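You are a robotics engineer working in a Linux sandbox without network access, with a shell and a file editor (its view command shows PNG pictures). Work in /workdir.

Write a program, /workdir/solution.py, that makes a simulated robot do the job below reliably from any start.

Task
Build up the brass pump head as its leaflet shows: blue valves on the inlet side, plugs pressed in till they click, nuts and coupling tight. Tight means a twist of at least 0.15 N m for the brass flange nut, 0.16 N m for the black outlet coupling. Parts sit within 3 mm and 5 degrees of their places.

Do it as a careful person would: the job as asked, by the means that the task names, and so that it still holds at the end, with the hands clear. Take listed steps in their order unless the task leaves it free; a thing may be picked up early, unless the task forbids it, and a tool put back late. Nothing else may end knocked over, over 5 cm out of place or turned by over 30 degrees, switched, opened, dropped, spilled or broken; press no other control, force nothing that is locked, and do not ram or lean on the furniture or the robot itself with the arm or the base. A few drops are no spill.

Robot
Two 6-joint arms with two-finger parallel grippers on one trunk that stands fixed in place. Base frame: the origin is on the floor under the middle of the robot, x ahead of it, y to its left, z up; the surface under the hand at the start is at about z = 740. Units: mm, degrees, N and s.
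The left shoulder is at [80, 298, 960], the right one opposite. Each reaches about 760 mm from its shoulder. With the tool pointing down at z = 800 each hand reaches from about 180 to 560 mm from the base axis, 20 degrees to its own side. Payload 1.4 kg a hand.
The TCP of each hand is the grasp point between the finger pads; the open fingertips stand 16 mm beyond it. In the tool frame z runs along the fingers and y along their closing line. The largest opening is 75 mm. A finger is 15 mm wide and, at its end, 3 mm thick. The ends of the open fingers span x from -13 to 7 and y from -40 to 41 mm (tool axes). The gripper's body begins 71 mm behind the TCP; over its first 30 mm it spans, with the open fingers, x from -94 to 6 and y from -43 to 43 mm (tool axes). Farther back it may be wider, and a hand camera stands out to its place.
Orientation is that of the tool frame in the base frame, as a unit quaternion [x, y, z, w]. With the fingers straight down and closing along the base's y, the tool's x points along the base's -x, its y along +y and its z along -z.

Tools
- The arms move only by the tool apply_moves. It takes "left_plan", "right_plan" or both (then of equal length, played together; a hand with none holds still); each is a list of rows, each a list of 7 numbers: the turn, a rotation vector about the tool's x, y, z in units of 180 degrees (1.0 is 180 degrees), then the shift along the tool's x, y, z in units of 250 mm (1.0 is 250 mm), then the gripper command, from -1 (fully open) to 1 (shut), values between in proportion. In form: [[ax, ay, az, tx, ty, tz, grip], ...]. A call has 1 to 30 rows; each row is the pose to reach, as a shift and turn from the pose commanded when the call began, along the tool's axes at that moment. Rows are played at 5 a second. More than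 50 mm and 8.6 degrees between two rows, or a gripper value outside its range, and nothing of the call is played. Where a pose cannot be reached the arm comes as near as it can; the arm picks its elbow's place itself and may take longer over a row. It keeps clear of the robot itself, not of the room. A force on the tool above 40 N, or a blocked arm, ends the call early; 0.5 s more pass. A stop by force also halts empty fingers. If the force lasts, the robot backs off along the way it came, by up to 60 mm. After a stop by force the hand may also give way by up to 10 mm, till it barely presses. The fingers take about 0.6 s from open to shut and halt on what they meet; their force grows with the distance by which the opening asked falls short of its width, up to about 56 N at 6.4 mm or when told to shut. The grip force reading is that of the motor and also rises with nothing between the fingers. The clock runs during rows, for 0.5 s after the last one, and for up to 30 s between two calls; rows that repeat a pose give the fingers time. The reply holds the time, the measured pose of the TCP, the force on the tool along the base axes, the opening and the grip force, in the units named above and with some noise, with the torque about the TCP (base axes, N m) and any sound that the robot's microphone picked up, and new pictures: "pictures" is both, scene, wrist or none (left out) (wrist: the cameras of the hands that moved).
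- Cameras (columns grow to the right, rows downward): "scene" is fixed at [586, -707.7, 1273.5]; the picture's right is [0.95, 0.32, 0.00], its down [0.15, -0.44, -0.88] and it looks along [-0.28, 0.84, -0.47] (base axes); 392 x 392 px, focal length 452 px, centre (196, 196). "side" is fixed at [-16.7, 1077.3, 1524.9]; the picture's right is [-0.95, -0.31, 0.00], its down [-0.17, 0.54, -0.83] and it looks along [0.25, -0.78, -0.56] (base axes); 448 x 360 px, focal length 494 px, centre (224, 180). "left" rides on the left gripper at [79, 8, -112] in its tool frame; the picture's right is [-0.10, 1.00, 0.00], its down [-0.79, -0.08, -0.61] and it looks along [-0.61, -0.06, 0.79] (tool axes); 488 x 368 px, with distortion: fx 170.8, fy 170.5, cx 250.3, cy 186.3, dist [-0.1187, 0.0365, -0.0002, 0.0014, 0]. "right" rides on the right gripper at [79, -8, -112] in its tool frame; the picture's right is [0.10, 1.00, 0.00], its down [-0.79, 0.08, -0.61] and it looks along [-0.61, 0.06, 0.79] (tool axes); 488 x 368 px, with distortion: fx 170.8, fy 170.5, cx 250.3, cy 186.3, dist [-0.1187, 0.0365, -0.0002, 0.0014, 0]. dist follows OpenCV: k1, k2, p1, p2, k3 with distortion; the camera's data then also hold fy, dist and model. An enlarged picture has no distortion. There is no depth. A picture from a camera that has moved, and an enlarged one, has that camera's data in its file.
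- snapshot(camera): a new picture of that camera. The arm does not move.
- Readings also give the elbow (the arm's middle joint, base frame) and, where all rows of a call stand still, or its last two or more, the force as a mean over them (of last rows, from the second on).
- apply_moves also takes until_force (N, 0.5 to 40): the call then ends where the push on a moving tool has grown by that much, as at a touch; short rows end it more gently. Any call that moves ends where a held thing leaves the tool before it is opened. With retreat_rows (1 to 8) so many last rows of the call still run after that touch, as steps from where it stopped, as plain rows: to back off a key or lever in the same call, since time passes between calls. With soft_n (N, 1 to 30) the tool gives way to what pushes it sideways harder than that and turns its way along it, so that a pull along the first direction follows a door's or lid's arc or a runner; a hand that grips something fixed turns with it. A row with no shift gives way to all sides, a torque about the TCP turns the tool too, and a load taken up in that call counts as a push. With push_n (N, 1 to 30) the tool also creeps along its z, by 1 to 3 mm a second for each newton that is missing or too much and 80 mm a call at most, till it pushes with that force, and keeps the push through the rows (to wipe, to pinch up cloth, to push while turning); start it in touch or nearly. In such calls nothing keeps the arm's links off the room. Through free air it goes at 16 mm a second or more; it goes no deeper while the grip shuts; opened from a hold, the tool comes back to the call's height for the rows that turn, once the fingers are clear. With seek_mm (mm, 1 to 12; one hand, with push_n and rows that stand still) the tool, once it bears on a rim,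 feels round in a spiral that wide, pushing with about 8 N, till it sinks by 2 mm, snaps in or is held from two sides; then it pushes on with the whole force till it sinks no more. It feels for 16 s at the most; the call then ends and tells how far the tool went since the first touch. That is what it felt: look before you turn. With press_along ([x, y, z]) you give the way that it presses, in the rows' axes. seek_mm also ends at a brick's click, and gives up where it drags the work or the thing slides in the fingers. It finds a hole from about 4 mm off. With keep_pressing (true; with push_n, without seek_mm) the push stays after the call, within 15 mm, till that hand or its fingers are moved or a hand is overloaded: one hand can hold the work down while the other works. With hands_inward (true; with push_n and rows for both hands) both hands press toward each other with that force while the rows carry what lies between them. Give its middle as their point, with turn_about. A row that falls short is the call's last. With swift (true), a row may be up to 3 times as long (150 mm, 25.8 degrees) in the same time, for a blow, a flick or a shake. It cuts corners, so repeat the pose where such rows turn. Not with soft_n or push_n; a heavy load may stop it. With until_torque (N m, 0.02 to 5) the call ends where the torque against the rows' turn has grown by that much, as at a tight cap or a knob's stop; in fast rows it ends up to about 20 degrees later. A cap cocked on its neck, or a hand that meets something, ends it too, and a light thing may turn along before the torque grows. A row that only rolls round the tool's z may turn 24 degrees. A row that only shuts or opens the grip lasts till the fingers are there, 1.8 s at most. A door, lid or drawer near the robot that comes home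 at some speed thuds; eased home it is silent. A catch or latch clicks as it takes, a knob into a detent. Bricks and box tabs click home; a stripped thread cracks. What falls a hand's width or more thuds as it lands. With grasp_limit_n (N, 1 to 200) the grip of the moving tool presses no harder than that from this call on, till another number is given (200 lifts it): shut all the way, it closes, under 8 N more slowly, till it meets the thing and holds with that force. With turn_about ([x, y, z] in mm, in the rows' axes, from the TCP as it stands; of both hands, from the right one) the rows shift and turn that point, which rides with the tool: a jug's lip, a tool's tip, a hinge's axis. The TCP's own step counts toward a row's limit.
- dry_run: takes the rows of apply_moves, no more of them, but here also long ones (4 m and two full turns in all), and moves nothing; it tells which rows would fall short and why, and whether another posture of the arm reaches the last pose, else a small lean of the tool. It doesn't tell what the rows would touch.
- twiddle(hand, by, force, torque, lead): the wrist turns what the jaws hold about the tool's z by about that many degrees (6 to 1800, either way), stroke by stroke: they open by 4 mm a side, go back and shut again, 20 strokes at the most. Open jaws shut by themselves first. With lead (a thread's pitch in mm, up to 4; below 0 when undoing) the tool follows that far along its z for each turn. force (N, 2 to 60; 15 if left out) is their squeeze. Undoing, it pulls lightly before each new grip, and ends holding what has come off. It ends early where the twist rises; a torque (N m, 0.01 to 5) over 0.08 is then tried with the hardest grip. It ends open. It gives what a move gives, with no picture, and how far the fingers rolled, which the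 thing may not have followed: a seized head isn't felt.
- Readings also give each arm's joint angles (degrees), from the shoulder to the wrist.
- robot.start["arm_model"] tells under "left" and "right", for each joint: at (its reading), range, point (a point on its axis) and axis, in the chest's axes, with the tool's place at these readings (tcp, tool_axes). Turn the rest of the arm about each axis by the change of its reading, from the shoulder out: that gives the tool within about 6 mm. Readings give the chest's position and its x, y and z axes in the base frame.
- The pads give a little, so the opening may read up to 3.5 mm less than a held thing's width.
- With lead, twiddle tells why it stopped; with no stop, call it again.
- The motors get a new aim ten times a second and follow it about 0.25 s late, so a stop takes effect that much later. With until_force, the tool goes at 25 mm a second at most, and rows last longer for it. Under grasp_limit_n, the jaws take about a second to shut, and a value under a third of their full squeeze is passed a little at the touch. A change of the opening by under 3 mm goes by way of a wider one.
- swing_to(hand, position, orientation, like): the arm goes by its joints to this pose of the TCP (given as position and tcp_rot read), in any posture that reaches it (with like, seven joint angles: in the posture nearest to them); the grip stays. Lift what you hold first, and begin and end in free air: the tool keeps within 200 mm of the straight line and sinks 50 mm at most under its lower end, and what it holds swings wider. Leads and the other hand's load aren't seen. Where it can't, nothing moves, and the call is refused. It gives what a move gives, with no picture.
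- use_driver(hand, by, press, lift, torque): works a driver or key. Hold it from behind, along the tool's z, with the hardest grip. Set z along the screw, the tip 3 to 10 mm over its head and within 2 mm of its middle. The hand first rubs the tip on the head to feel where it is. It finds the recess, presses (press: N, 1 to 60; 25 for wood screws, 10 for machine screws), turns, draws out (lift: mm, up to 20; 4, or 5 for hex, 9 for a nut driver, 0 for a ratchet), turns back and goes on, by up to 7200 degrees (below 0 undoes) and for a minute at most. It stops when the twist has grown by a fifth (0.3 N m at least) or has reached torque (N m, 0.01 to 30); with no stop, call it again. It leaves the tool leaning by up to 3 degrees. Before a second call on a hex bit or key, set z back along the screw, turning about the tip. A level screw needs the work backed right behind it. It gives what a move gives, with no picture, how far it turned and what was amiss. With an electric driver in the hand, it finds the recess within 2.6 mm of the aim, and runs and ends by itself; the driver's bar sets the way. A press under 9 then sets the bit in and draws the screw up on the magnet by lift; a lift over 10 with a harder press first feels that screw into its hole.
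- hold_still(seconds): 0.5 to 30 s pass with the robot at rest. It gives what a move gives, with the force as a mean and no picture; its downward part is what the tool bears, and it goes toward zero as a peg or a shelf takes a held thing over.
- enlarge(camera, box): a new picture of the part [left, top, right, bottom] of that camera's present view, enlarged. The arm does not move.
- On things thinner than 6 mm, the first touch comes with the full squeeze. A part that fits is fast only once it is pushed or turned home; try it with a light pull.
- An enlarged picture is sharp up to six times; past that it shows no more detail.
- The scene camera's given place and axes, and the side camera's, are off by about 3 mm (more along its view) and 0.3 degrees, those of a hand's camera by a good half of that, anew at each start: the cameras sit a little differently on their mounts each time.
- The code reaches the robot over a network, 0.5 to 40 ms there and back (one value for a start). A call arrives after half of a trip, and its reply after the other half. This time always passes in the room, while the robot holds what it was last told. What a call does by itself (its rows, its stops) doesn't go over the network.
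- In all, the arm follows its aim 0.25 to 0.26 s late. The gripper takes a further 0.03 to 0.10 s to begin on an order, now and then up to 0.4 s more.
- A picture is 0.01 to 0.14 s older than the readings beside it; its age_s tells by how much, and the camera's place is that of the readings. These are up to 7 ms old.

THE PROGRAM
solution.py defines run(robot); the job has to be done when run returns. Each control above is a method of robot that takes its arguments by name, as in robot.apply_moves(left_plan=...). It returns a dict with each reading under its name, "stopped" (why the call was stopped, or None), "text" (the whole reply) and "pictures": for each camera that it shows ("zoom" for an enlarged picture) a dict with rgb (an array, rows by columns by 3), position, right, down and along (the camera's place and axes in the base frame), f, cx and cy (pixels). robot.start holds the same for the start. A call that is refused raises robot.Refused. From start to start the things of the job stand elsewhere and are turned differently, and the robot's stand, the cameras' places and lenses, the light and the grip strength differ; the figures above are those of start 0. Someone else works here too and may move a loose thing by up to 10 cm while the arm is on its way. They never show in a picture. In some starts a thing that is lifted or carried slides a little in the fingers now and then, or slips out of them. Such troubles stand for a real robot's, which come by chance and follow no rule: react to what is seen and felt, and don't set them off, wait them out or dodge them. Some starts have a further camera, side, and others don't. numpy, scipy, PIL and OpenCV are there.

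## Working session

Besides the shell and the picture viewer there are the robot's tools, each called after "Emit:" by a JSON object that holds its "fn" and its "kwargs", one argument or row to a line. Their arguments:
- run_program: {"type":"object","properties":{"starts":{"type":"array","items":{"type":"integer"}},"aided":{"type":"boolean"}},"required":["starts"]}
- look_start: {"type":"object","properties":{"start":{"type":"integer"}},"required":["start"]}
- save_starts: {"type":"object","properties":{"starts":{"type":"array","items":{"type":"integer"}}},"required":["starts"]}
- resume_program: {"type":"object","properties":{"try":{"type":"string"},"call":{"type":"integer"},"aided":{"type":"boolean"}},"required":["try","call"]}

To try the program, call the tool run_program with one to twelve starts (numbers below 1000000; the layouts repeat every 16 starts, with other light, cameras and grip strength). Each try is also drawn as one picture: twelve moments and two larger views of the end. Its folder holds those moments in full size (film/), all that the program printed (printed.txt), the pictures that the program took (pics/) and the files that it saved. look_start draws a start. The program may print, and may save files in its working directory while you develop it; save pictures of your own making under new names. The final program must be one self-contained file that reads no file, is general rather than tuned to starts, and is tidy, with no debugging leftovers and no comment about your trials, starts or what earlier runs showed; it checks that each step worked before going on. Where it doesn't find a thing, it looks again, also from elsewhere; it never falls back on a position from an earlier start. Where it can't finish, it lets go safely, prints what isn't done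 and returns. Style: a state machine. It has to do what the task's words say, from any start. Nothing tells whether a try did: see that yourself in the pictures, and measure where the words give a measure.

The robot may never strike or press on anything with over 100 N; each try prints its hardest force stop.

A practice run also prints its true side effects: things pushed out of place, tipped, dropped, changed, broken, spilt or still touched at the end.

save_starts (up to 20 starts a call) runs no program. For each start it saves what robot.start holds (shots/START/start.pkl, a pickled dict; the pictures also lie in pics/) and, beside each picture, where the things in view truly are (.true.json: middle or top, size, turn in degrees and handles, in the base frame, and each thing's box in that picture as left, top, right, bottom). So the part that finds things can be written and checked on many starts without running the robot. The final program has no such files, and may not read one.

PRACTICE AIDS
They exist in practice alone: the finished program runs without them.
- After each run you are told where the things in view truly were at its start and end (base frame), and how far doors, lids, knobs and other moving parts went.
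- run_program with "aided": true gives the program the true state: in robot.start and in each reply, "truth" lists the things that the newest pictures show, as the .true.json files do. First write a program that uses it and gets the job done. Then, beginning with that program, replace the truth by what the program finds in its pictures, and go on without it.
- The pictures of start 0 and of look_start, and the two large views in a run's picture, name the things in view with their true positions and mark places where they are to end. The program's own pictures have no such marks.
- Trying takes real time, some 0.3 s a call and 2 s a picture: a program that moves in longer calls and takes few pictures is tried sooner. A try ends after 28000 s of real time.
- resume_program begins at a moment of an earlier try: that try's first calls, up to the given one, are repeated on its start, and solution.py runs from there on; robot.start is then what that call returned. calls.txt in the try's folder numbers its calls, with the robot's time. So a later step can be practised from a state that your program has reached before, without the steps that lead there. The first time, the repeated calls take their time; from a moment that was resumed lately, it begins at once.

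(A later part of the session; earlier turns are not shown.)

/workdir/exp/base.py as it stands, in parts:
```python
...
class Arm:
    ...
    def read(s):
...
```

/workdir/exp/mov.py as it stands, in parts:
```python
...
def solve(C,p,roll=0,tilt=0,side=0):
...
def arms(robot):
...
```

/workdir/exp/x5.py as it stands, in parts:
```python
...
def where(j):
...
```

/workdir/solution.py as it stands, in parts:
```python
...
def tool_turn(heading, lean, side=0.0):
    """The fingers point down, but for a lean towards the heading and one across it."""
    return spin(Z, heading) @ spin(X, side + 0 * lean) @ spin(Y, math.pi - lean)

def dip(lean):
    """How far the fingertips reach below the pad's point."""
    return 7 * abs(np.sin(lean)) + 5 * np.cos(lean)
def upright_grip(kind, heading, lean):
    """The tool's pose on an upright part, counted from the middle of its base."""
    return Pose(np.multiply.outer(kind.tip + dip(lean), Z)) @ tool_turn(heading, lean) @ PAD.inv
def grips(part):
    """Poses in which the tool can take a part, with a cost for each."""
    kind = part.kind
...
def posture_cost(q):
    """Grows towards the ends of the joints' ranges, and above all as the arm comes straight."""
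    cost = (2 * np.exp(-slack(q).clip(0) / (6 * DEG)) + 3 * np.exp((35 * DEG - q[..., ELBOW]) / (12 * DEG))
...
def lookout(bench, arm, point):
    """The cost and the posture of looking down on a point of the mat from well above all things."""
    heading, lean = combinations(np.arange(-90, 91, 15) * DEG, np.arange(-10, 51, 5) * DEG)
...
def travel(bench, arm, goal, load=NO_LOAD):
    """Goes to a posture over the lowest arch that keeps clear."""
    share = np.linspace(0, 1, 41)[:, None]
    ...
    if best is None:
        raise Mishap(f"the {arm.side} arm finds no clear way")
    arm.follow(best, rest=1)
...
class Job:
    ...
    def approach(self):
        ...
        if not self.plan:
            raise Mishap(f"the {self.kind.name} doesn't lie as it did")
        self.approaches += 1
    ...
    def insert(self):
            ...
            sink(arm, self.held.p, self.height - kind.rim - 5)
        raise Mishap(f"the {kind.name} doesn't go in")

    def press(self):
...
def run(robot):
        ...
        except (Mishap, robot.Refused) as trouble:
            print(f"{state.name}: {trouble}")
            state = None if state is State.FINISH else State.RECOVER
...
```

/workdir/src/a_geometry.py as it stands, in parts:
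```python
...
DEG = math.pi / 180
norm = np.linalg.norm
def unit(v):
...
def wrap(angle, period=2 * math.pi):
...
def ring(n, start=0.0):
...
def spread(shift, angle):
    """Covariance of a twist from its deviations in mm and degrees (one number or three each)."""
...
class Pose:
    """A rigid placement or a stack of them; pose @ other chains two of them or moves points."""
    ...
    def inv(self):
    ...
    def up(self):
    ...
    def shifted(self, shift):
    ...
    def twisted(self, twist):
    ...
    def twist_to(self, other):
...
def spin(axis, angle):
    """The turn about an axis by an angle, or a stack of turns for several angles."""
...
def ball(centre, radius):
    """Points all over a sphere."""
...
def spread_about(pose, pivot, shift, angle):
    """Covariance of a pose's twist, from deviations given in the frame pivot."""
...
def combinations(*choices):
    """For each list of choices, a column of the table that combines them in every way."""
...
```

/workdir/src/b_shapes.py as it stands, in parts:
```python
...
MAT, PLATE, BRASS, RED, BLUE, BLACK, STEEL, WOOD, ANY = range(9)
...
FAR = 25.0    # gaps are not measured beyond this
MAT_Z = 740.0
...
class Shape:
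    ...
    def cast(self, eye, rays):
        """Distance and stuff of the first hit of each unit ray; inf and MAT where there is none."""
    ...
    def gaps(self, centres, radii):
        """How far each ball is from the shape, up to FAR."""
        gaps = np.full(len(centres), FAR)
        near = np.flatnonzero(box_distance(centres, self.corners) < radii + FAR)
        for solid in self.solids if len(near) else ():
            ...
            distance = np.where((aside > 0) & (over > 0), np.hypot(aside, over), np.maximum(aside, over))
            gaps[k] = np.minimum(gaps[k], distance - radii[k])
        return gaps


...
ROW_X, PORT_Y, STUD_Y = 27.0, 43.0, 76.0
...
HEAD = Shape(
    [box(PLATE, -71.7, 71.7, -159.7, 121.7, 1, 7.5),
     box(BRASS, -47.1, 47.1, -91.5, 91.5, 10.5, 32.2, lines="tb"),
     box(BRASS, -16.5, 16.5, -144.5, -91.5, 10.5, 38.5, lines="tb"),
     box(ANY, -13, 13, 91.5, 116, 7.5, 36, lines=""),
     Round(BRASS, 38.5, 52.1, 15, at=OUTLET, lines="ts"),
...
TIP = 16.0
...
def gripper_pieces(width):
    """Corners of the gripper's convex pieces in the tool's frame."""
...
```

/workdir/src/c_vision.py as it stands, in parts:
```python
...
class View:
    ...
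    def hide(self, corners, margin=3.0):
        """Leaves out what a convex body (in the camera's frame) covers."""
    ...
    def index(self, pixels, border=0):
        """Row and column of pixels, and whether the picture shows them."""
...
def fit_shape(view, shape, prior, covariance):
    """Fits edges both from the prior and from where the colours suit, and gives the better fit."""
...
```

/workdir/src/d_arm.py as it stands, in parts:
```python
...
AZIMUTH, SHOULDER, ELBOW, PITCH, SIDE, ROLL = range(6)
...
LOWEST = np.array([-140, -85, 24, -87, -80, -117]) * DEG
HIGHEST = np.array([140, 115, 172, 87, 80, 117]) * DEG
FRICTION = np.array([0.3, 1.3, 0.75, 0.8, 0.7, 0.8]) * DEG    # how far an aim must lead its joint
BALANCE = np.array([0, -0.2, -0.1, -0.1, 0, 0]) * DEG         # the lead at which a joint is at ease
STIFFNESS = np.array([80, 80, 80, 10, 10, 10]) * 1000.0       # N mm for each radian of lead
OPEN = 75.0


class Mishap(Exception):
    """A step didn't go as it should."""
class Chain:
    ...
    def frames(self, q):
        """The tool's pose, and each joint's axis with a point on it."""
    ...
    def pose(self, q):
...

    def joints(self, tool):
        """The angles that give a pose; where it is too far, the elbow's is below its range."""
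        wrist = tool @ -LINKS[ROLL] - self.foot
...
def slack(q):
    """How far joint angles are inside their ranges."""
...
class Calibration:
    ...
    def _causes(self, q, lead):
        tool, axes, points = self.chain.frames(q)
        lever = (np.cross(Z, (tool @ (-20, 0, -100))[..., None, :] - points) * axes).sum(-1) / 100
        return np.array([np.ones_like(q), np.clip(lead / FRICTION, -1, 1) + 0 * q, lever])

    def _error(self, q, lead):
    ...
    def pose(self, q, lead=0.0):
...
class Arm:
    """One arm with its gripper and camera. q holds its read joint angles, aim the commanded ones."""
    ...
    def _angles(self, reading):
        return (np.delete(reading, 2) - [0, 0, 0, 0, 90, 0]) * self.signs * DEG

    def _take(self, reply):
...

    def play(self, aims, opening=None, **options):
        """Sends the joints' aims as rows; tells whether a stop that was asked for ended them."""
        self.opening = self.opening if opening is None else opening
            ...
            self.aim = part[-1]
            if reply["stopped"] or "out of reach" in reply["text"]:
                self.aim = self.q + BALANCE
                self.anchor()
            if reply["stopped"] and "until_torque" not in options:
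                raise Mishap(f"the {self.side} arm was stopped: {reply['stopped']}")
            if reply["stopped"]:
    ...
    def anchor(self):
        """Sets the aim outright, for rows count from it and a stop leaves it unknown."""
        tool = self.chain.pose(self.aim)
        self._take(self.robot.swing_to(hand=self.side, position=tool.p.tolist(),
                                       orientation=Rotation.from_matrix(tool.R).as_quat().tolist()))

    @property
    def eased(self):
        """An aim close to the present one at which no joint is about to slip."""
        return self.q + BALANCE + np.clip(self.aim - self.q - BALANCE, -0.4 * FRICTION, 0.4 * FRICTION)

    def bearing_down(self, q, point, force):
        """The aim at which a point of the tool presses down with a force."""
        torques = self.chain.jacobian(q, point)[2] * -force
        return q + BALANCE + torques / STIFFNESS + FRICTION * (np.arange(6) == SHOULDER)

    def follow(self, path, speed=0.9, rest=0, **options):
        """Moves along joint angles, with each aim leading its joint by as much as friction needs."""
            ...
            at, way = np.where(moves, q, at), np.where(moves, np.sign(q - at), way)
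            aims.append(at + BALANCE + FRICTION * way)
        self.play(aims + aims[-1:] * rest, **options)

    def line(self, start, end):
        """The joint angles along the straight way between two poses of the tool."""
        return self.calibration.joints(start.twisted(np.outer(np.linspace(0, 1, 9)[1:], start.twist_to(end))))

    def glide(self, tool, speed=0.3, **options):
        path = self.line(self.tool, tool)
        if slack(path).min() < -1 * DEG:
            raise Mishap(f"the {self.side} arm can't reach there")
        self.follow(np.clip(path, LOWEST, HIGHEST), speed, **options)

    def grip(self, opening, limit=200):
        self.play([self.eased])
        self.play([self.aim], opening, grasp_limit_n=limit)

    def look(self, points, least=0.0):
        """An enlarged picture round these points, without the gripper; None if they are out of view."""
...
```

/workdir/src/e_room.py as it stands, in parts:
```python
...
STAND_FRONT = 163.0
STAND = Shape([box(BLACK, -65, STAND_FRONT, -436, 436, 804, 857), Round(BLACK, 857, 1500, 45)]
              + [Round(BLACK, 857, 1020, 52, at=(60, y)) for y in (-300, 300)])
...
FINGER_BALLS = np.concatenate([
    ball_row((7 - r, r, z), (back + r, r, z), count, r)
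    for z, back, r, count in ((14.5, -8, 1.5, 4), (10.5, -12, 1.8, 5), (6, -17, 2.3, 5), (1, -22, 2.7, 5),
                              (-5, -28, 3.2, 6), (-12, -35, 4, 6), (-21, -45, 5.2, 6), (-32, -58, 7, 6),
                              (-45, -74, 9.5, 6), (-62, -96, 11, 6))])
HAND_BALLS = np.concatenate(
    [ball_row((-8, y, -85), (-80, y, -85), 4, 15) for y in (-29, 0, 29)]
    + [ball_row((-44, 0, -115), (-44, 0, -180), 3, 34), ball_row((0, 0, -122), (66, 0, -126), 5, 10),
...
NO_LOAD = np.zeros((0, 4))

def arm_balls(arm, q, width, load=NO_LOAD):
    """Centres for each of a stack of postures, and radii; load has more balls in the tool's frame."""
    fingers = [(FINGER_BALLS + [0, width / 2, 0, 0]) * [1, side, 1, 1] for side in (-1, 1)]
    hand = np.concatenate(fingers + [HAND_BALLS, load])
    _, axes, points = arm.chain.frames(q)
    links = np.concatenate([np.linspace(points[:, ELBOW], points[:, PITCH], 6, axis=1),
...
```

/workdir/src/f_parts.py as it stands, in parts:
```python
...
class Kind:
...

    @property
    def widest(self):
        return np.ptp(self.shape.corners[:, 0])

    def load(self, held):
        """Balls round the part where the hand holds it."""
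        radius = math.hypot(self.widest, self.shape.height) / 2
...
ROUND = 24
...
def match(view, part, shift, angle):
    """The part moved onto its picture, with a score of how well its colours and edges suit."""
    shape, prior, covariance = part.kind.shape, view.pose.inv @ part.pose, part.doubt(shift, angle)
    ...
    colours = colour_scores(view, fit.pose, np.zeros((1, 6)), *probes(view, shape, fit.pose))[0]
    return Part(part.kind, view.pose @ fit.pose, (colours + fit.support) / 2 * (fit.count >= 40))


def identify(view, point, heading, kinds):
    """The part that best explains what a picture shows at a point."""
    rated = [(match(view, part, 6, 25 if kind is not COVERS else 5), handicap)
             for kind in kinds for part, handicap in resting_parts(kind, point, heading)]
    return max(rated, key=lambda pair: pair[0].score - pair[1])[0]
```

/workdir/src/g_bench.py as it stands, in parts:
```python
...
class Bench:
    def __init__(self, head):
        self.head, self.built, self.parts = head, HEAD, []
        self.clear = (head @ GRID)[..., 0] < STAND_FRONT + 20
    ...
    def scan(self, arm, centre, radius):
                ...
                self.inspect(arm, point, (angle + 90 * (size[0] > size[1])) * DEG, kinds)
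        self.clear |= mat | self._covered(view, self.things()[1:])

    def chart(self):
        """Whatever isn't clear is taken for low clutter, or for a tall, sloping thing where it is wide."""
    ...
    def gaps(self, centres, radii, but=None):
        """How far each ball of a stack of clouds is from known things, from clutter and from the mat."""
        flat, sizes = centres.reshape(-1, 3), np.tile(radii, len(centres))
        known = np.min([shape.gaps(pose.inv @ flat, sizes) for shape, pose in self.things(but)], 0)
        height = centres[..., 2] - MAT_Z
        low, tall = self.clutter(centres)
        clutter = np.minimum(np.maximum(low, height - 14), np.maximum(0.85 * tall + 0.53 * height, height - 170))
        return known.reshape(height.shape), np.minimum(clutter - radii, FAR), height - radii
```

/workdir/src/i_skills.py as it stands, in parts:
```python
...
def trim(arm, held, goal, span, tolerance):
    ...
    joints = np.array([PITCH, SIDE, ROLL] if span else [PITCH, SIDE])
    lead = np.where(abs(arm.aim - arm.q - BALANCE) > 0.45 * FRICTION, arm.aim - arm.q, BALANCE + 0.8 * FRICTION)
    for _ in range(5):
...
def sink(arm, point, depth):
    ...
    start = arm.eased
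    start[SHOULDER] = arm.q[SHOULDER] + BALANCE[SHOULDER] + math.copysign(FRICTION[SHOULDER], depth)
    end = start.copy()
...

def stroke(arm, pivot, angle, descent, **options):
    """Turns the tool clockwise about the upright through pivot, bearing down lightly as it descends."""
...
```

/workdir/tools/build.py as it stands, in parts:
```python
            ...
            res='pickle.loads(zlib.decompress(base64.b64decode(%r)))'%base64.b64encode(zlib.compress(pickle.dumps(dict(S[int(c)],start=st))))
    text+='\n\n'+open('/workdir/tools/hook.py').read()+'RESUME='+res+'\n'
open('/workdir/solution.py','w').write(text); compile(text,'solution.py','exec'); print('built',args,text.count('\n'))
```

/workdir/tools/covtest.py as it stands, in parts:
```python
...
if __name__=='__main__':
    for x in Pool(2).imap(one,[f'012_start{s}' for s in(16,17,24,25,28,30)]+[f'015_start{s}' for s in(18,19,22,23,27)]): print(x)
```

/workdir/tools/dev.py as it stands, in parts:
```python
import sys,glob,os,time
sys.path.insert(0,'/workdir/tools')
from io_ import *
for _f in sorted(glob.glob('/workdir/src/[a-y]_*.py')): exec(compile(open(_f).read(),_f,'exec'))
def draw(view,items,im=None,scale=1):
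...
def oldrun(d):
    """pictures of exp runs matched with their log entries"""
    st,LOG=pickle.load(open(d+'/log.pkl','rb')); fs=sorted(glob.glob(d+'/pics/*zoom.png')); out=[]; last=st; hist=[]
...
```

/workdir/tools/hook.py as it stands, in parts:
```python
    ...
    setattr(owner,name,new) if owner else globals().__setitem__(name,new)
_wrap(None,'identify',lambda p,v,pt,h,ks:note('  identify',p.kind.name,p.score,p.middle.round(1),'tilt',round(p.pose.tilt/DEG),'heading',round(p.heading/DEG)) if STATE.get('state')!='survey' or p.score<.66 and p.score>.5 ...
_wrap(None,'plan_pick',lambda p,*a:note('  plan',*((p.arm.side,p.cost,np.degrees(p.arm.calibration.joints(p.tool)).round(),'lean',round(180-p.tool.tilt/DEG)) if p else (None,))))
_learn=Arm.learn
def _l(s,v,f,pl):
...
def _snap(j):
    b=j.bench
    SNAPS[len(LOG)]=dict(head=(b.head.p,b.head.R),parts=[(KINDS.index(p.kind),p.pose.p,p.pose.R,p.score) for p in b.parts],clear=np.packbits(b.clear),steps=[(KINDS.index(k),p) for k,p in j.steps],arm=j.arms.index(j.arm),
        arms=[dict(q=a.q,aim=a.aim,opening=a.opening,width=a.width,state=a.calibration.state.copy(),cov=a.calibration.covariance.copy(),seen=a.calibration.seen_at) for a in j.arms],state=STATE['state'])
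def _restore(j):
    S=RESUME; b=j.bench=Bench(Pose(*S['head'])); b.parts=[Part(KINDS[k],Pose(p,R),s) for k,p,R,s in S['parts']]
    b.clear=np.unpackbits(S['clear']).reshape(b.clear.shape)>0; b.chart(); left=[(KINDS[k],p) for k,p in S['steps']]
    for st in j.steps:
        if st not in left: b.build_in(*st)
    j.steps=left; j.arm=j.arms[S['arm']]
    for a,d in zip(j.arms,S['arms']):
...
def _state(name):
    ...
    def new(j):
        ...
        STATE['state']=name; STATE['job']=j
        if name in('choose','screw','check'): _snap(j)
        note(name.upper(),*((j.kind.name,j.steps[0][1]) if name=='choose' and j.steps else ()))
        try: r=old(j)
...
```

```bash
cd /workdir && cp -r src /tmp/src_v1 && python3 - <<'E'
import re
def sub(f,a,b):
    s=open('src/'+f).read(); assert s.count(a)==1,(f,a,s.count(a)); open('src/'+f,'w').write(s.replace(a,b))
# shapes: gaps for stacks
sub('b_shapes.py','''        """How far each ball is from the shape, up to FAR."""
        gaps = np.full(len(centres), FAR)
''','''        """How far each ball of a stack of clouds is from the shape, up to FAR."""
        clouds = len(centres)
        centres, radii = centres.reshape(-1, 3), np.tile(radii, clouds)
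        gaps = np.full(len(centres), FAR)
''')
sub('b_shapes.py','''distance - radii[k])
        return gaps
''','''distance - radii[k])
        return gaps.reshape(clouds, -1)
''')
# arm
sub('d_arm.py','''FRICTION = np.array([0.3, 1.3, 0.75, 0.8, 0.7, 0.8]) * DEG    # how far an aim must lead its joint
BALANCE = np.array([0, -0.2, -0.1, -0.1, 0, 0]) * DEG         # the lead at which a joint is at ease
STIFFNESS = np.array([80, 80, 80, 10, 10, 10]) * 1000.0       # N mm for each radian of lead
''','''FRICTION = np.array([0.3, 0.27, 0.3, 0.6, 0.7, 0.8]) * DEG     # how far an aim must lead its joint,
LOAD_FRICTION = np.array([0, 0.27, 0.22, 0.6, 0.4, 0]) * DEG   # and more for each 100 mm of lever
BALANCE = np.array([0, -0.2, -0.1, -0.1, 0, 0]) * DEG          # the lead at which a joint is at ease
STIFFNESS = np.array([80, 80, 80, 10, 10, 10]) * 1000.0        # N mm for each radian of lead
''')
sub('d_arm.py','''    def joints(self, tool):
        """The angles that give''','''    def levers(self, q):
        """The lever of the hand's weight about each joint, in units of 100 mm."""
        tool, axes, points = self.frames(q)
        return (np.cross(Z, (tool @ (-20, 0, -100))[..., None, :] - points) * axes).sum(-1) / 100

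    def friction(self, q):
        return FRICTION + LOAD_FRICTION * abs(self.levers(q))

    def joints(self, tool):
        """The angles that give''')
sub('d_arm.py','''        tool, axes, points = self.chain.frames(q)
        lever = (np.cross(Z, (tool @ (-20, 0, -100))[..., None, :] - points) * axes).sum(-1) / 100
        return np.array([np.ones_like(q), np.clip(lead / FRICTION, -1, 1) + 0 * q, lever])
''','''        return np.array([np.ones_like(q), np.clip(lead / self.chain.friction(q), -1, 1), self.chain.levers(q)])
''')
sub('d_arm.py','''    def play(self, aims, opening=None, **options):
        """Sends the joints' aims as rows; tells whether a stop that was asked for ended them."""''','''    @property
    def friction(self):
        return self.chain.friction(self.q)

    def play(self, aims, opening=None, **options):
        """Sends the joints' aims as rows; tells whether a stop on torque ended them."""''')
sub('d_arm.py','''            if reply["stopped"] or "out of reach" in reply["text"]:
                self.aim = self.q + BALANCE
                self.anchor()
            if reply["stopped"] and "until_torque" not in options:
''','''            if reply["stopped"] or "short by" in reply["text"]:
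                self.aim = self.q + BALANCE
                self.anchor()
            if reply["stopped"] and "torque" not in reply["stopped"]:
''')
sub('d_arm.py','''        tool = self.chain.pose(self.aim)
        self._take(self.robot.swing_to(hand=self.side, position=tool.p.tolist(),
                                       orientation=Rotation.from_matrix(tool.R).as_quat().tolist()))
''','''        tool = self.chain.pose(self.aim)
        reading = np.insert(self.aim * self.signs / DEG + SIDE_READING, 2, 0)
        try:
            self._take(self.robot.swing_to(hand=self.side, position=tool.p.tolist(), like=reading.tolist(),
                                           orientation=Rotation.from_matrix(tool.R).as_quat().tolist()))
        except self.robot.Refused:
            self.aim = self.q
''')
sub('d_arm.py','''(np.delete(reading, 2) - [0, 0, 0, 0, 90, 0])''','''(np.delete(reading, 2) - SIDE_READING)''')
sub('d_arm.py','''OPEN = 75.0
''','''SIDE_READING = np.array([0, 0, 0, 0, 90, 0])                   # what a straight wrist reads
OPEN = 75.0
''')
sub('d_arm.py','''np.clip(self.aim - self.q - BALANCE, -0.4 * FRICTION, 0.4 * FRICTION)''','''np.clip(self.aim - self.q - BALANCE, -0.4 * self.friction, 0.4 * self.friction)''')
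sub('d_arm.py','''torques / STIFFNESS + FRICTION * (np.arange(6) == SHOULDER)''','''torques / STIFFNESS + self.chain.friction(q) * (np.arange(6) == SHOULDER)''')
sub('d_arm.py','''at + BALANCE + FRICTION * way''','''at + BALANCE + self.chain.friction(at) * way''')
sub('d_arm.py','''    def line(self, start, end):
        """The joint angles along the straight way between two poses of the tool."""
        return self.calibration.joints(start.twisted(np.outer(np.linspace(0, 1, 9)[1:], start.twist_to(end))))

    def glide(self, tool, speed=0.3, **options):
        path = self.line(self.tool, tool)
        if slack(path).min() < -1 * DEG:
            raise Mishap(f"the {self.side} arm can't reach there")
        self.follow(np.clip(path, LOWEST, HIGHEST), speed, **options)

    def grip(self, opening, limit=200):
        self.play([self.eased])
''','''    def glide(self, tool, speed=0.3, rest=0):
        """Moves the tool straight to a pose, or as far towards it as the joints allow."""
        path = self.calibration.joints(self.tool.twisted(np.outer(np.linspace(0, 1, 9)[1:], self.tool.twist_to(tool))))
        path = path[np.minimum.accumulate(slack(path)) > 1 * DEG]
        if len(path):
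            self.follow(path, speed, rest)

    def grip(self, opening, limit=200):
        self.play([self.eased])
''')
sub('d_arm.py','''    def follow(self, path, speed=0.9, rest=0, **options):''','''    def follow(self, path, speed=0.9, rest=0):''')
sub('d_arm.py','''self.play(aims + aims[-1:] * rest, **options)''','''self.play(aims + aims[-1:] * rest)''')
# room
sub('e_room.py','''def arm_balls(arm, q, width, load=NO_LOAD):
    """Centres for each of a stack of postures, and radii; load has more balls in the tool's frame."""
    fingers = [(FINGER_BALLS + [0, width / 2, 0, 0]) * [1, side, 1, 1] for side in (-1, 1)]
    hand = np.concatenate(fingers + [HAND_BALLS, load])
''','''def hand_balls(width):
    return np.concatenate([(FINGER_BALLS + [0, width / 2, 0, 0]) * [1, side, 1, 1] for side in (-1, 1)] + [HAND_BALLS])


def arm_balls(arm, q, width, load=NO_LOAD):
    """Centres for each of a stack of postures, and radii; load has more balls in the tool's frame."""
    hand = np.r_[hand_balls(width), load]
''')
open('src/e_room.py','a').write('''

def allowed(arm, q, width):
    """Which postures the robot lets its hand take so near the stand; it goes by its readings."""
    hand = hand_balls(width)
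    return STAND.gaps(arm.chain.pose(q) @ hand[:, :3], hand[:, 3]).min(1) > 3
''')
# parts
sub('f_parts.py','''    """The part moved onto its picture, with a score of how well its colours and edges suit."""''','''    """The part moved onto its picture and scored by colours and edges, and how unlikely that move is."""''')
sub('f_parts.py','''    return Part(part.kind, view.pose @ fit.pose, (colours + fit.support) / 2 * (fit.count >= 40))
''','''    move = prior.twist_to(fit.pose)
    return (Part(part.kind, view.pose @ fit.pose, (colours + fit.support) / 2 * (fit.count >= 40)),
            move @ np.linalg.solve(covariance, move))
''')
sub('f_parts.py','''    rated = [(match(view, part, 6, 25 if kind is not COVERS else 5), handicap)
             for kind in kinds for part, handicap in resting_parts(kind, point, heading)]
    return max(rated, key=lambda pair: pair[0].score - pair[1])[0]''','''    rated = []
    for kind in kinds:
        for guess, handicap in resting_parts(kind, point, heading):
            part, surprise = match(view, guess, 6, 5 if kind is COVERS else 25)
            rated.append((part.score - handicap - 0.008 * surprise * (kind is COVERS), part))
    return max(rated, key=lambda pair: pair[0])[1]''')
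# bench
sub('g_bench.py','''        flat, sizes = centres.reshape(-1, 3), np.tile(radii, len(centres))
        known = np.min([shape.gaps(pose.inv @ flat, sizes) for shape, pose in self.things(but)], 0)
''','''        known = np.min([shape.gaps(pose.inv @ centres, radii) for shape, pose in self.things(but)], 0)
''')
sub('g_bench.py','''        return known.reshape(height.shape), np.minimum(clutter - radii, FAR), height - radii''','''        return known, np.minimum(clutter - radii, FAR), height - radii

    def free_spots(self, radius):
        """Points of the mat with nothing within this radius."""
        spots = (self.head @ GRID[::12, ::12]).reshape(-1, 3)
        low, tall = self.clutter(spots)
        known = self.gaps(spots[:, None], np.array([radius]))[0][:, 0]
        return spots[(low > radius) & (tall > radius + 30) & (known > 0) & (spots[:, 0] > STAND_FRONT + 90)]''')
sub('g_bench.py','''        self.clear |= mat | self._covered(view, self.things()[1:])
''','''        self.clear &= ~morph(shown & (stuff[..., WOOD] > 0.5), cv2.MORPH_OPEN, 2)
        self.clear |= mat | self._covered(view, self.things()[1:])
        self._chart()
''')
sub('g_bench.py','''    def chart(self):''','''    def _chart(self):''')
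s=open('tools/hook.py').read().replace('b.chart()','b._chart()'); open('tools/hook.py','w').write(s)
s=open('tools/covtest.py').read().replace("[f'012_start{s}' for s in(16,17,24,25,28,30)]+",""); open('tools/covtest.py','w').write(s)
E
time ./py tools/covtest.py
```

```text
2 220 z16 t0: [17 0.71 -2,2,-1.8 t0] [39 0.67 -2,1,0.0 t0] 
2 280 z16 t0: [17 0.81 -1,2,-1.2 t1] [37 0.64 1,-10,-1.7 t1] [39 0.70 0,-2,-11.4 t1] 
3 220 z16 t0: [178 0.59 -3,6,-0.8 t0] [13 0.69 -3,7,-1.5 t0] [36 0.54 -3,6,-0.2 t0] 
3 286 z16 t0: [14 0.81 -3,7,-1.1 t1] [35 0.62 3,-14,1.4 t1] [178 0.73 -3,6,-0.9 t0] [36 0.75 -3,6,-0.7 t0] 
6 269 z16 t0: [17 0.80 1,-1,-2.0 t0] [37 0.77 2,-0,-2.8 t0] [177 0.74 2,-4,-1.5 t0] [41 0.77 1,-2,-1.1 t0] 
6 331 z16 t0: [17 0.83 2,-1,-1.2 t0] [177 0.64 3,-3,-1.8 t0] [41 0.73 2,-1,-0.9 t0] 
7 380 z16 t0: [14 0.74 5,-1,-1.4 t1] [38 0.70 5,-4,-2.1 t1] [151 0.65 3,-2,-0.7 t0] 
7 430 z16 t0: [14 0.74 4,-2,-0.4 t0] [151 0.72 3,-2,-1.4 t0] [38 0.68 5,-3,-1.1 t0] 
11 320 z16 t0: [16 0.76 -2,0,-2.2 t1] [38 0.70 -3,1,-1.9 t0] [210 0.65 -4,0,-1.5 t0] [42 0.71 -2,-1,-1.0 t0] 
11 378 z16 t0: [16 0.80 -2,-1,-0.9 t0] [210 0.64 -3,-1,-1.1 t0] [42 0.72 -2,-1,-0.6 t1] 
real	0m8.627s
user	0m13.371s
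sys	0m0.347s
```

```bash
cd /workdir && cat > src/h_plan.py <<'E'
# ----------------------------------------------------------------------------------------------
# Planning: poses of the tool are tried by the hundred, and rated for reach and room
# ----------------------------------------------------------------------------------------------

PAD = Pose((0, 0, TIP - 5))    # the point between the fingertips that is put on a part
HOVER = 45.0
LEANS = np.array([-36, -24, -12, 0, 10, 20, 30, 40, 50]) * DEG
LIFT = np.array([0, -1, 0, 1, 0, 0])


def tool_turn(heading, lean, side=0.0):
    """The fingers point down, but for a lean towards the heading and one across it."""
    return spin(Z, heading) @ spin(X, side + 0 * lean) @ spin(Y, math.pi - lean)


def dip(lean):
    """How far the fingertips reach below the pad's point."""
    return 7 * abs(np.sin(lean)) + 5 * np.cos(lean)


def upright_grip(kind, heading, lean):
    """The tool's pose on an upright part, counted from the middle of its base."""
    return Pose((kind.tip + dip(lean)) * Z) @ tool_turn(heading, lean) @ PAD.inv


def grips(part):
    """Poses in which the tool can take a part, with a cost for each."""
    kind = part.kind
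    if kind is COVERS:
        heading, lean, side, along = combinations(part.heading + np.array([-90, 90]) * DEG, LEANS[1:],
                                                  np.arange(-20, 21, 5) * DEG, (-65, -25, 0, 25, 65))
        turned, pads = tool_turn(heading, lean, side), part.pose @ (kind.shape.middle + np.outer(along, Y))
        askew = np.arcsin(abs(turned.R[:, :, 1] @ part.pose.up))
        short = np.maximum(MAT_Z + 1 + dip(lean) + 22 * abs(np.sin(side)) - pads[:, 2], 0)
        bite = dip(lean) + 4 - short - 15 * np.sin(askew)
        cost = abs(lean) + 8 * askew + (along / 25) ** 2 + np.maximum(6 - bite, 0)
        return Pose(pads + np.outer(short, Z)) @ turned @ PAD.inv, np.where(bite > 2, cost, np.inf)
    sides = 2 if part.lying else kind.sides
    heading, lean = combinations(part.heading * (sides != ROUND) + np.arange(sides) * 2 * math.pi / sides, LEANS)
    if part.lying:
        point = part.pose @ (Z * min(kind.tip + 7, kind.shape.height - 4))
        height = np.maximum(point[2], MAT_Z + 2 + dip(lean))
    else:
        point = part.middle
        height = point[2] - kind.shape.middle[2] + dip(lean) + (kind.tip if part.upright else max(3, kind.shape.height - 17))
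    return Pose(point * (X + Y) + np.outer(height, Z)) @ tool_turn(heading, lean) @ PAD.inv, abs(lean)


def posture_cost(q):
    """Grows towards the ends of the joints' ranges, and above all as the arm comes straight."""
    cost = (2 * np.exp(-slack(q).clip(0) / (6 * DEG)) + 3 * np.exp((35 * DEG - q[..., ELBOW]) / (12 * DEG))
            + q[..., SIDE] ** 2)
    return np.where((slack(q) > 2.5 * DEG) & (q[..., ELBOW] > 33 * DEG), cost, np.inf)


def rate(bench, arm, tools, opening, rises, but=None, way=Z):
    """The cost of each pose in a stack, also when it is raised along way; inf where it can't be had."""
    q = np.array([arm.calibration.joints(tools.shifted(rise * way)) for rise in rises])
    cost = posture_cost(q).max(0)
    for level in q:
        k = np.flatnonzero(np.isfinite(cost))
        if len(k):
            centres, radii = arm_balls(arm, level[k], opening)
            known, clutter, mat = bench.gaps(centres, radii, but)
            nearest = np.minimum(np.minimum(known, clutter).clip(-5), np.where(radii > 4, mat, FAR).clip(0))
            cost[k] += (np.sqrt(radii) * np.exp(-nearest / (2 + radii / 8))).sum(1) / 3
            cost[k[(np.minimum(known, mat) < 0.3 + radii / 8).any(1) | ~allowed(arm, level[k], opening)]] = np.inf
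    return cost


def best_landing(bench, arm, kind, tools, rise, extra=0.0):
    """Of these poses for letting go of a part, the best and its cost."""
    cost = rate(bench, arm, tools, kind.width + 10, (0, rise / 2, rise)) + extra
    cost += 0.2 * abs(arm.calibration.joints(tools)[:, ROLL]) + 0.5 * (math.pi - tools.tilt)
    return tools[cost.argmin()], cost.min()


def best_seating(bench, arm, kind, held, place):
    """The tool's best pose with a held part at its seat, and the cost."""
    sides = 2 if kind is COVERS else ROUND
    tools = bench.seat(kind, place) @ spin(Z, np.arange(sides) * 2 * math.pi / sides) @ held.inv
    deepest = kind.seat if kind is PLUGS else kind.entered
    tool, cost = best_landing(bench, arm, kind, tools.shifted((deepest - kind.seat) * Z), kind.rim - deepest + 35)
    return tool.shifted((kind.seat - deepest) * Z), cost


def best_set_down(bench, arm, kind, held):
    """The tool's best pose for standing a held part on the mat, or else for laying it there, and the cost."""
    spots = bench.free_spots(kind.shape.radius + (10 if kind is COVERS else 25))
    if not len(spots):
        return None, math.inf
    handy = abs(norm((spots - arm.chain.foot)[:, :2], axis=1) - 330) + 0.5 * norm(spots - bench.head.p, axis=1)
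    spot, heading, tilt, off = combinations(np.argsort(handy)[:12:2], np.arange(0, 360, 30) * DEG,
                                            np.array([0] if kind is COVERS else [0, -90, 90]) * DEG,
                                            np.array([0] if kind is COVERS else [0, -7, 7]) * DEG)
    turned = tool_turn(heading, math.atan2(-held.up[0], -held.up[2]) + tilt + off)
    fingertips = np.concatenate(gripper_pieces(kind.width)[:2]) + 2 * Z
    lowest = (turned @ np.r_[held @ kind.shape.corners, fingertips])[..., 2].min(1)
    tools = turned.shifted(spots[spot] - (turned @ held @ kind.shape.middle) * (X + Y) - np.outer(lowest, Z))
    top_outwards = ((turned @ held).up * unit(spots[spot] - arm.chain.foot)).sum(1)
    return best_landing(bench, arm, kind, tools, HOVER, 20 * abs(off) + (tilt != 0) * (40 + 3 * top_outwards))


@dataclass
class Plan:
    arm: Arm
    part: Part
    tool: Pose
    opening: float
    cost: float


def plan_pick(bench, arms, part, onward, spurned):
    """The best way to take a part, or None.

    onward(arm, held) is the cost of what follows; poses like the spurned ones are avoided.
    """
    opening, plans = max(part.kind.width, part.kind.widest - 4) + 13, []
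    tools, own_cost = grips(part)
    for tool in spurned:
        own_cost = own_cost + 5 * (norm(tools.twist_to(tool) * np.repeat([1, 1 / DEG], 3), axis=1) < 18)
    for arm in arms:
        cost = own_cost + rate(bench, arm, tools, opening, (0, 15, HOVER), part)
        cost += 0.5 * np.sqrt(abs(arm.calibration.joints(tools.shifted(HOVER * Z)) - arm.q).max(1))
        tried = set()
        for k in np.argsort(cost)[:np.isfinite(cost).sum()]:
            held = tools[k].inv @ part.pose
            hold = tuple(np.round(held.up, 1))
            if hold not in tried and len(tried) < 12 and all(cost[k] < plan.cost for plan in plans):
                tried.add(hold)
                plans.append(Plan(arm, part, tools[k], opening, cost[k] + onward(arm, held)))
    return cheapest(plans)


def cheapest(plans):
    return min((plan for plan in plans if math.isfinite(plan.cost)), key=lambda plan: plan.cost, default=None)


def plan_rake(bench, arms, part):
    """How the shut fingers can reach under the robot's stand and behind a part, to draw it out; or None."""
    outward = wrap(part.heading, math.pi) if part.kind is COVERS else 0.0
    hand, side, lean, along, behind = combinations((-1, 1), np.array([30, 38, 45, 52]) * DEG, LEANS[2:6],
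                                                   (-72, 72) if part.kind is COVERS else (0,), (10, 15, 20, 26))
    points = part.pose @ (part.kind.shape.middle + np.outer(along, Y))
    tips = points - np.outer(part.kind.widest / 2 + behind, ring(1, outward)[0])
    tips[:, 2] = MAT_Z + np.where(points[:, 2] - 15 * part.pose.tilt > MAT_Z + 10, 8, 4)
    tools = Pose(tips) @ tool_turn(outward + hand * math.pi / 2, lean, hand * side) @ Pose(-TIP * Z)
    own_cost = abs(lean) + side + np.where(points[:, 0] < STAND_FRONT + 55, -points[:, 0] / 10, np.inf)
    plans = []
    for arm in arms:
        cost = own_cost + rate(bench, arm, tools, 0, (0, 20, HOVER, 70), way=-tools.up)
        cost += rate(bench, arm, tools, 0, (25, 50), part, X)
        plans.append(Plan(arm, part, tools[cost.argmin()], 0, cost.min()))
    return cheapest(plans)


@dataclass
class Strokes:
    """How a part is screwed on: with this lean, from the first heading clockwise to the last."""
    arm: Arm
    kind: Kind
    lean: float
    first: float
    last: float
    cost: float

    def heading(self, tool):
        middle = (self.first + self.last) / 2
        return middle + wrap(math.atan2(-tool.R[0, 1], tool.R[1, 1]) - middle)

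    def start(self, part):
        """The heading near the first at which the pads meet the part's flats."""
        return self.first + 8 * DEG - (self.first + 8 * DEG - part.yaw) % (2 * math.pi / self.kind.sides)

    def tool(self, part, heading):
        return upright_grip(self.kind, heading, self.lean).shifted(part.p + 0.5 * Z)


def plan_strokes(bench, arms, kind, place):
    """The best strokes on a part at its place, or None."""
    base, plans = bench.seat(kind, place).p, []
    for arm in arms:
        headings = math.atan2(*(base - arm.chain.foot)[1::-1]) + np.arange(130, -131, -5) * DEG
        for lean in LEANS[LEANS >= 0]:
            tools = upright_grip(kind, headings, lean).shifted(base)
            cost = rate(bench, arm, tools, kind.widest + 9, (0, kind.entered - kind.seat, 30))
            for length in (6, 12, 18, 24, 36) if kind.sides == ROUND else (12, 24, 36):
                spans = np.lib.stride_tricks.sliding_window_view(cost, length + 1).mean(1)
                k = spans.argmin()
                plans.append(Strokes(arm, kind, lean, headings[k], headings[k + length],
                                     spans[k] + 2 * lean + 40 / length + 0.3 * arm.resting))
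    return cheapest(plans)


def lookout(bench, arm, point):
    """The cost and the posture of looking down on a point of the mat from well above all things."""
    heading, lean, out = combinations(np.arange(-90, 91, 15) * DEG, np.arange(-10, 51, 10) * DEG, (0, 40, 80))
    outward = math.atan2(*(point - arm.chain.foot)[1::-1])
    tools = (Pose(point + np.outer(out, X)) @ tool_turn(outward + heading, lean)
             @ Pose(np.outer(-215 / np.cos(lean), Z) - 20 * X))
    behind = point - 35 * X
    cost = (rate(bench, arm, tools, OPEN, (0,)) / 4 + abs(lean) + 0.2 * abs(heading) + out / 100
            + 2 * np.isfinite(STAND.cast(behind, unit(tools @ arm.mount.p - behind))[0]))
    return cost.min() + norm(point - arm.chain.foot) / 2000, arm.calibration.joints(tools[cost.argmin()])


def travel(bench, arm, goal, load=NO_LOAD):
    """Goes to a posture over the lowest arch that keeps clear."""
    share = np.linspace(0, 1, 41)[:, None]
    direct = arm.q + (goal - arm.q) * share ** 2 * (3 - 2 * share)
    best, least = None, -6.0
    for lift in np.array([0, 3, 6, 10, 15, 20, 27, 35, 45]) * DEG:
        path = np.clip(direct + lift * LIFT * np.sin(math.pi * share).clip(0) ** 0.7, LOWEST + 2 * DEG, HIGHEST - 2 * DEG)
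        gaps = np.min(bench.gaps(*arm_balls(arm, path, max(arm.width, arm.opening), load)), 0)
        spare = (gaps - np.minimum(np.minimum(gaps[0] + 80 * share, gaps[-1] + 80 - 80 * share) - 4, 16)).min()
        if spare > least:
            best, least = path, spare
        if spare >= 0:
            break
    if best is None:
        raise Mishap(f"the {arm.side} arm finds no clear way")
    arm.follow(best, rest=1)
E
python3 - <<'E'
def sub(f,a,b):
    s=open('/workdir/src/'+f).read(); assert s.count(a)==1,(f,a,s.count(a)); open('/workdir/src/'+f,'w').write(s.replace(a,b))
sub('f_parts.py','''    @property
    def lying(self):''','''    @property
    def upright(self):
        return self.pose.up[2] > 0.95

    @property
    def lying(self):''')
sub('i_skills.py','''0.45 * FRICTION, arm.aim - arm.q, BALANCE + 0.8 * FRICTION)''','''0.45 * arm.friction, arm.aim - arm.q, BALANCE + 0.8 * arm.friction)''')
sub('i_skills.py','''math.copysign(FRICTION[SHOULDER], depth)''','''math.copysign(arm.friction[SHOULDER], depth)''')
s=open('/workdir/src/i_skills.py').read()
s=s[:s.index('def stroke')]+'''def press(arm, point, most):
    """Presses down ever harder with a point of the tool, till something clicks or the force is reached."""
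    for force in range(4, most + 1, 3):
        if not arm.clicked:
            arm.play(np.linspace(arm.aim, arm.bearing_down(arm.q, point, force), 4)[1:])
            note("  press", force, (arm.tool @ point)[2] - MAT_Z, arm.heard)
    arm.play(np.linspace(arm.aim, arm.eased, 4)[1:])


def turned_about(tool, pivot, angle):
    """The tool turned clockwise about the upright through pivot."""
    return Pose(pivot) @ spin(Z, -angle) @ Pose(-pivot) @ tool


def stroke(arm, pivot, angle, pitch):
    """Screws on what the fingers hold by an angle, bearing down lightly; tells whether it resisted."""
    angles = np.linspace(0, angle, max(math.ceil(angle / (7.5 * DEG)), 1) + 1)
    tools = turned_about(arm.tool, pivot, angles).shifted(np.outer(-angles * pitch / (2 * math.pi), Z))
    path, point = arm.calibration.joints(tools), arm.tool.inv @ pivot
    ways = np.clip(np.gradient(path, axis=0) / (0.15 * DEG), -1, 1) * (np.arange(6) != SHOULDER)
    aims = [arm.bearing_down(q, point, 1.5) for q in path] + arm.chain.friction(path) * ways
    return any(arm.play(part, until_torque=0.1) or arm.torque[2] > 0.27
               for part in np.array_split(aims, math.ceil(len(aims) / 14)))


def wrench(arm, pivot, torque):
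    """Twists ever harder on what the fingers hold; tells whether it came to bear this torque."""
    for lead in np.r_[3, 3.5, 4, 4, 4.5, 4.5, 5, 5] * DEG:
        arm.play([arm.calibration.joints(turned_about(arm.tool, pivot, lead)) + BALANCE] * 3)
        note("  wrench", lead / DEG, arm.width, arm.torque, np.degrees(arm.aim - arm.q), arm.q[ROLL] / DEG, arm.heard)
        if not 0.2 < arm.torque[2] < torque:
            break
    return arm.torque[2] >= torque
'''
open('/workdir/src/i_skills.py','w').write(s)
sub('d_arm.py','''    @property
    def friction(self):''','''    @property
    def clicked(self):
        return "snap" in self.heard or "click" in self.heard

    @property
    def friction(self):''')
E
cat > src/z_main.py <<'E'
# ----------------------------------------------------------------------------------------------
# The job as a state machine: each state's method does its work and names the next state
# ----------------------------------------------------------------------------------------------

PECKS = np.r_[np.zeros((2, 3)), 1.6 * ring(4), 2.8 * ring(6, 0.3)]    # where a part is tried round its hole
WRIST_FRICTION = 0.28    # N m that are added to a twist, to be sure of it
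MOST_TRIES = 10          # for one part


class State(Enum):
    FIND_HEAD = auto()
    SURVEY = auto()
    SEARCH = auto()
    CHOOSE = auto()
    APPROACH = auto()
    RAKE = auto()
    GRASP = auto()
    SET_DOWN = auto()
    CARRY = auto()
    ALIGN = auto()
    INSERT = auto()
    RELEASE = auto()
    CHECK = auto()
    PUSH = auto()
    ENGAGE = auto()
    SCREW = auto()
    REGRIP = auto()
    TIGHTEN = auto()
    RECOVER = auto()
    FINISH = auto()


@dataclass
class Step:
    """One place on the head, and how the work on it has gone so far."""
    kind: Kind
    place: tuple
    pose: Pose = None    # of the part, once it has been offered to its place
    clicked: bool = False
    tight: bool = False
    tries: int = 0
    mishaps: int = 0
    surveys: int = 0
    pushes: int = 0
    strokes: int = 0


class Job:
    def __init__(self, robot):
        self.robot = robot
        self.arms = [Arm(robot, "left"), Arm(robot, "right")]
        self.arm = self.arms[0]
        self.steps = [Step(kind, place) for kind in KINDS for place in kind.places]
        self.bench = self.plan = self.held = self.last_seen = None
        self.approaches = self.pecks = 0

    @property
    def step(self):
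        return self.steps[0]

    @property
    def kind(self):
        return self.step.kind

    @property
    def seat(self):
        return self.bench.seat(self.kind, self.step.place)

    @property
    def rim(self):
        return self.seat.shifted((self.kind.rim - self.kind.seat) * Z)

    @property
    def span(self):
        """From the middle of the part to the holes by which it goes on."""
        return STUD_Y * (self.kind is COVERS)

    @property
    def height(self):
        """Of the held part's base over the mat, at its higher end."""
        return (self.arm.tool @ self.held @ np.outer([-self.span, self.span], Y))[:, 2].max() - MAT_Z

    @property
    def gripping(self):
        return self.arm.opening == 0 and self.kind.width - 4.5 < self.arm.width < self.kind.widest + 2

    def use(self, arm):
        if arm is not self.arm:
            travel(self.bench, self.arm, self.arm.rest)
            arm.anchor()
        self.arm = arm

    def go_to(self, tool):
        load = NO_LOAD if self.held is None else self.kind.load(self.held)
        travel(self.bench, self.arm, self.arm.calibration.joints(tool), load)

    def rise(self, height):
        self.arm.glide(self.arm.tool.shifted(height * Z))

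    def shut(self, limit=200):
        self.arm.grip(0, limit)
        if not self.gripping:
            raise Mishap(f"the fingers didn't close on the {self.kind.name}")

    def let_go(self):
        self.arm.grip(min(self.arm.width + 11, OPEN))
        self.held = None
        self.rise(35)

    def best_lookout(self, point):
        return min(self.arms, key=lambda arm: lookout(self.bench, arm, point)[0])

    def look_down(self, arm, point):
        self.use(arm)
        arm.opening = OPEN
        travel(self.bench, arm, lookout(self.bench, arm, point)[1])
        self.bench.sight(arm, arm.look(self.bench.head @ HEAD.corners))
        self.bench.scan(arm, point, 190)

    def seating_cost(self, arm, held):
        if abs((held.inv @ PAD.p)[1]) > 45:
            return math.inf
        return best_seating(self.bench, arm, self.kind, held, self.step.place)[1]

    def plans(self, parts):
        """Ways to go on with one of these parts: to seat it, to set it down better, or to draw it out."""
        bench, spurned = self.bench, self.bench.failed_grips
        for part in (part for part in parts if part.upright):
            yield plan_pick(bench, self.arms, part, self.seating_cost, spurned)
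        for part in parts:
            yield plan_pick(bench, self.arms, part, lambda arm, held: best_set_down(bench, arm, self.kind, held)[1], spurned)
        for part in parts:
            yield plan_rake(bench, self.arms, part)

    def watch_part(self, also=np.zeros((0, 3))):
        """Looks how the part sits in the fingers; gives the rest of a picture that also shows these points."""
        arm, shape = self.arm, self.kind.shape
        view = arm.look(np.r_[also, arm.tool @ self.held @ (shape.corners + 14 * unit(shape.corners - shape.middle))])
        prior = arm.mount.inv @ self.held
        play = ([5, 0.6, 4], [6, 4, 1.2]) if self.kind is COVERS else ([3, 0.6, 3], [0.7, 6, 0.7])
        fit = fit_edges(view, shape, prior, prior, spread_about(self.held, PAD, 0.6, [0.5, 0.7, 0.5]))
        slid = fit_shape(view, shape, prior, spread_about(self.held, PAD, *play))
        note("  held", fit.support, twdeg(prior.twist_to(fit.pose)).round(1), "slid", slid.support, twdeg(prior.twist_to(slid.pose)).round(1))
        if slid.support > fit.support + 0.06:
            fit = slid
        if fit.support > 0.4:
            self.held = arm.mount @ fit.pose
        view.hide(arm.mount.inv @ self.held @ shape.corners, 1.5)
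        return view

    def watch_work(self):
        """Looks at the held part and at the head behind it, and tells whether the head was made out."""
        return self.bench.sight(self.arm, self.watch_part(ball(self.rim.p, 60)))

    def see_in_place(self):
        """Looks for the part on its place and notes how it stands; tells whether it is there."""
        kind, step = self.kind, self.step
        view = self.arm.look(np.r_[ball(self.seat @ kind.shape.middle, 55), self.seat @ (1.1 * kind.shape.corners)])
        if not self.bench.sight(self.arm, view):
            return False
        view.screens.append((self.bench.built, self.bench.head))
        guesses = [view.pose.inv @ Pose(self.seat.p + rise * Z) @ spin(Z, self.seat.yaw if kind is COVERS else step.pose.yaw)
                   for rise in np.arange(0, kind.rim - kind.seat + 1, 2)]
        fit = max((fit_edges(view, kind.shape, guess, guess, spread([0.3, 0.3, 2], [0.3, 0.3, 15 if kind is NUTS else 0.3]))
                   for guess in guesses), key=lambda fit: fit.support)
        note("  seated", fit.support, fit.count, (self.seat.inv @ view.pose @ fit.pose).p)
        if fit.support > 0.45:
            step.pose = Pose([*self.seat.p[:2], (view.pose @ fit.pose).p[2]], step.pose.R)
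        return fit.support > 0.45

    def find_head(self):
        """Finds the pump head in any camera, if need be after turning the arms, and parks them."""
        for azimuth in (1, 0.3, -0.3, 1):
            cameras = sorted(self.robot.start["pictures"], key=lambda name: name in ("left", "right"))
            head = next(filter(None, (find_head(self.robot, camera) for camera in cameras)), None)
            for arm in self.arms:
                arm.follow([arm.rest * [1 if head else azimuth, 1, 1, 1, 1, 1]])
                arm.anchor()
            if head:
                self.bench = Bench(head)
                return State.SURVEY
        print("The pump head wasn't found.")
        return State.FINISH

    def survey(self):
        """Looks over the whole mat, each time from other points."""
        points = np.array([(x, side * y, 0) for side in (-1, 1) for x, y in ((-140, 90), (130, 90), (130, 265), (-140, 265))])
        points = self.bench.head @ (points + 50 * bool(self.step.surveys) * ring(1, 2.4 * self.step.surveys))
        self.step.surveys += 1
        for arm, point in sorted(((self.best_lookout(point), point) for point in points), key=lambda pair: pair[0] is not self.arm):
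            self.look_down(arm, point)
        return State.CHOOSE

    def search(self):
        """Looks round where the part was last."""
        point = np.r_[self.last_seen[:2], MAT_Z]
        self.look_down(self.arm if math.isfinite(lookout(self.bench, self.arm, point)[0]) else self.best_lookout(point), point)
        return State.CHOOSE

    def choose(self):
        """Picks the part for the next place."""
        if not self.steps or self.step.tries >= MOST_TRIES:
            return State.FINISH
        self.step.tries += 1
        self.approaches = self.pecks = 0
        parts = sorted((part for part in self.bench.parts if part.kind is self.kind), key=lambda p: norm(p.middle - self.seat.p))
        self.plan = next(filter(None, self.plans(parts)), None)
        if self.plan:
            return State.APPROACH
        print(f"No {self.kind.name} can be taken." if parts else f"No loose {self.kind.name} was seen.")
        return State.SURVEY if self.step.surveys < 3 else State.FINISH

    def approach(self):
        """Goes over the part, looks at it again and plans anew."""
        plan, part, bench = self.plan, self.plan.part, self.bench
        self.last_seen = part.middle
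        if self.kind is COVERS or not plan.opening:
            self.look_down(plan.arm, part.middle)
        else:
            self.use(plan.arm)
            self.arm.opening = plan.opening
            for out in (0, 25, 50, 75):
                hover = plan.tool.shifted(HOVER * Z + out * (X + 0.5 * Z))
                eye = hover @ self.arm.mount.p
                if np.isinf(STAND.cast(eye, unit(part.pose @ part.kind.shape.corners - 10 * X - eye))[0]).all():
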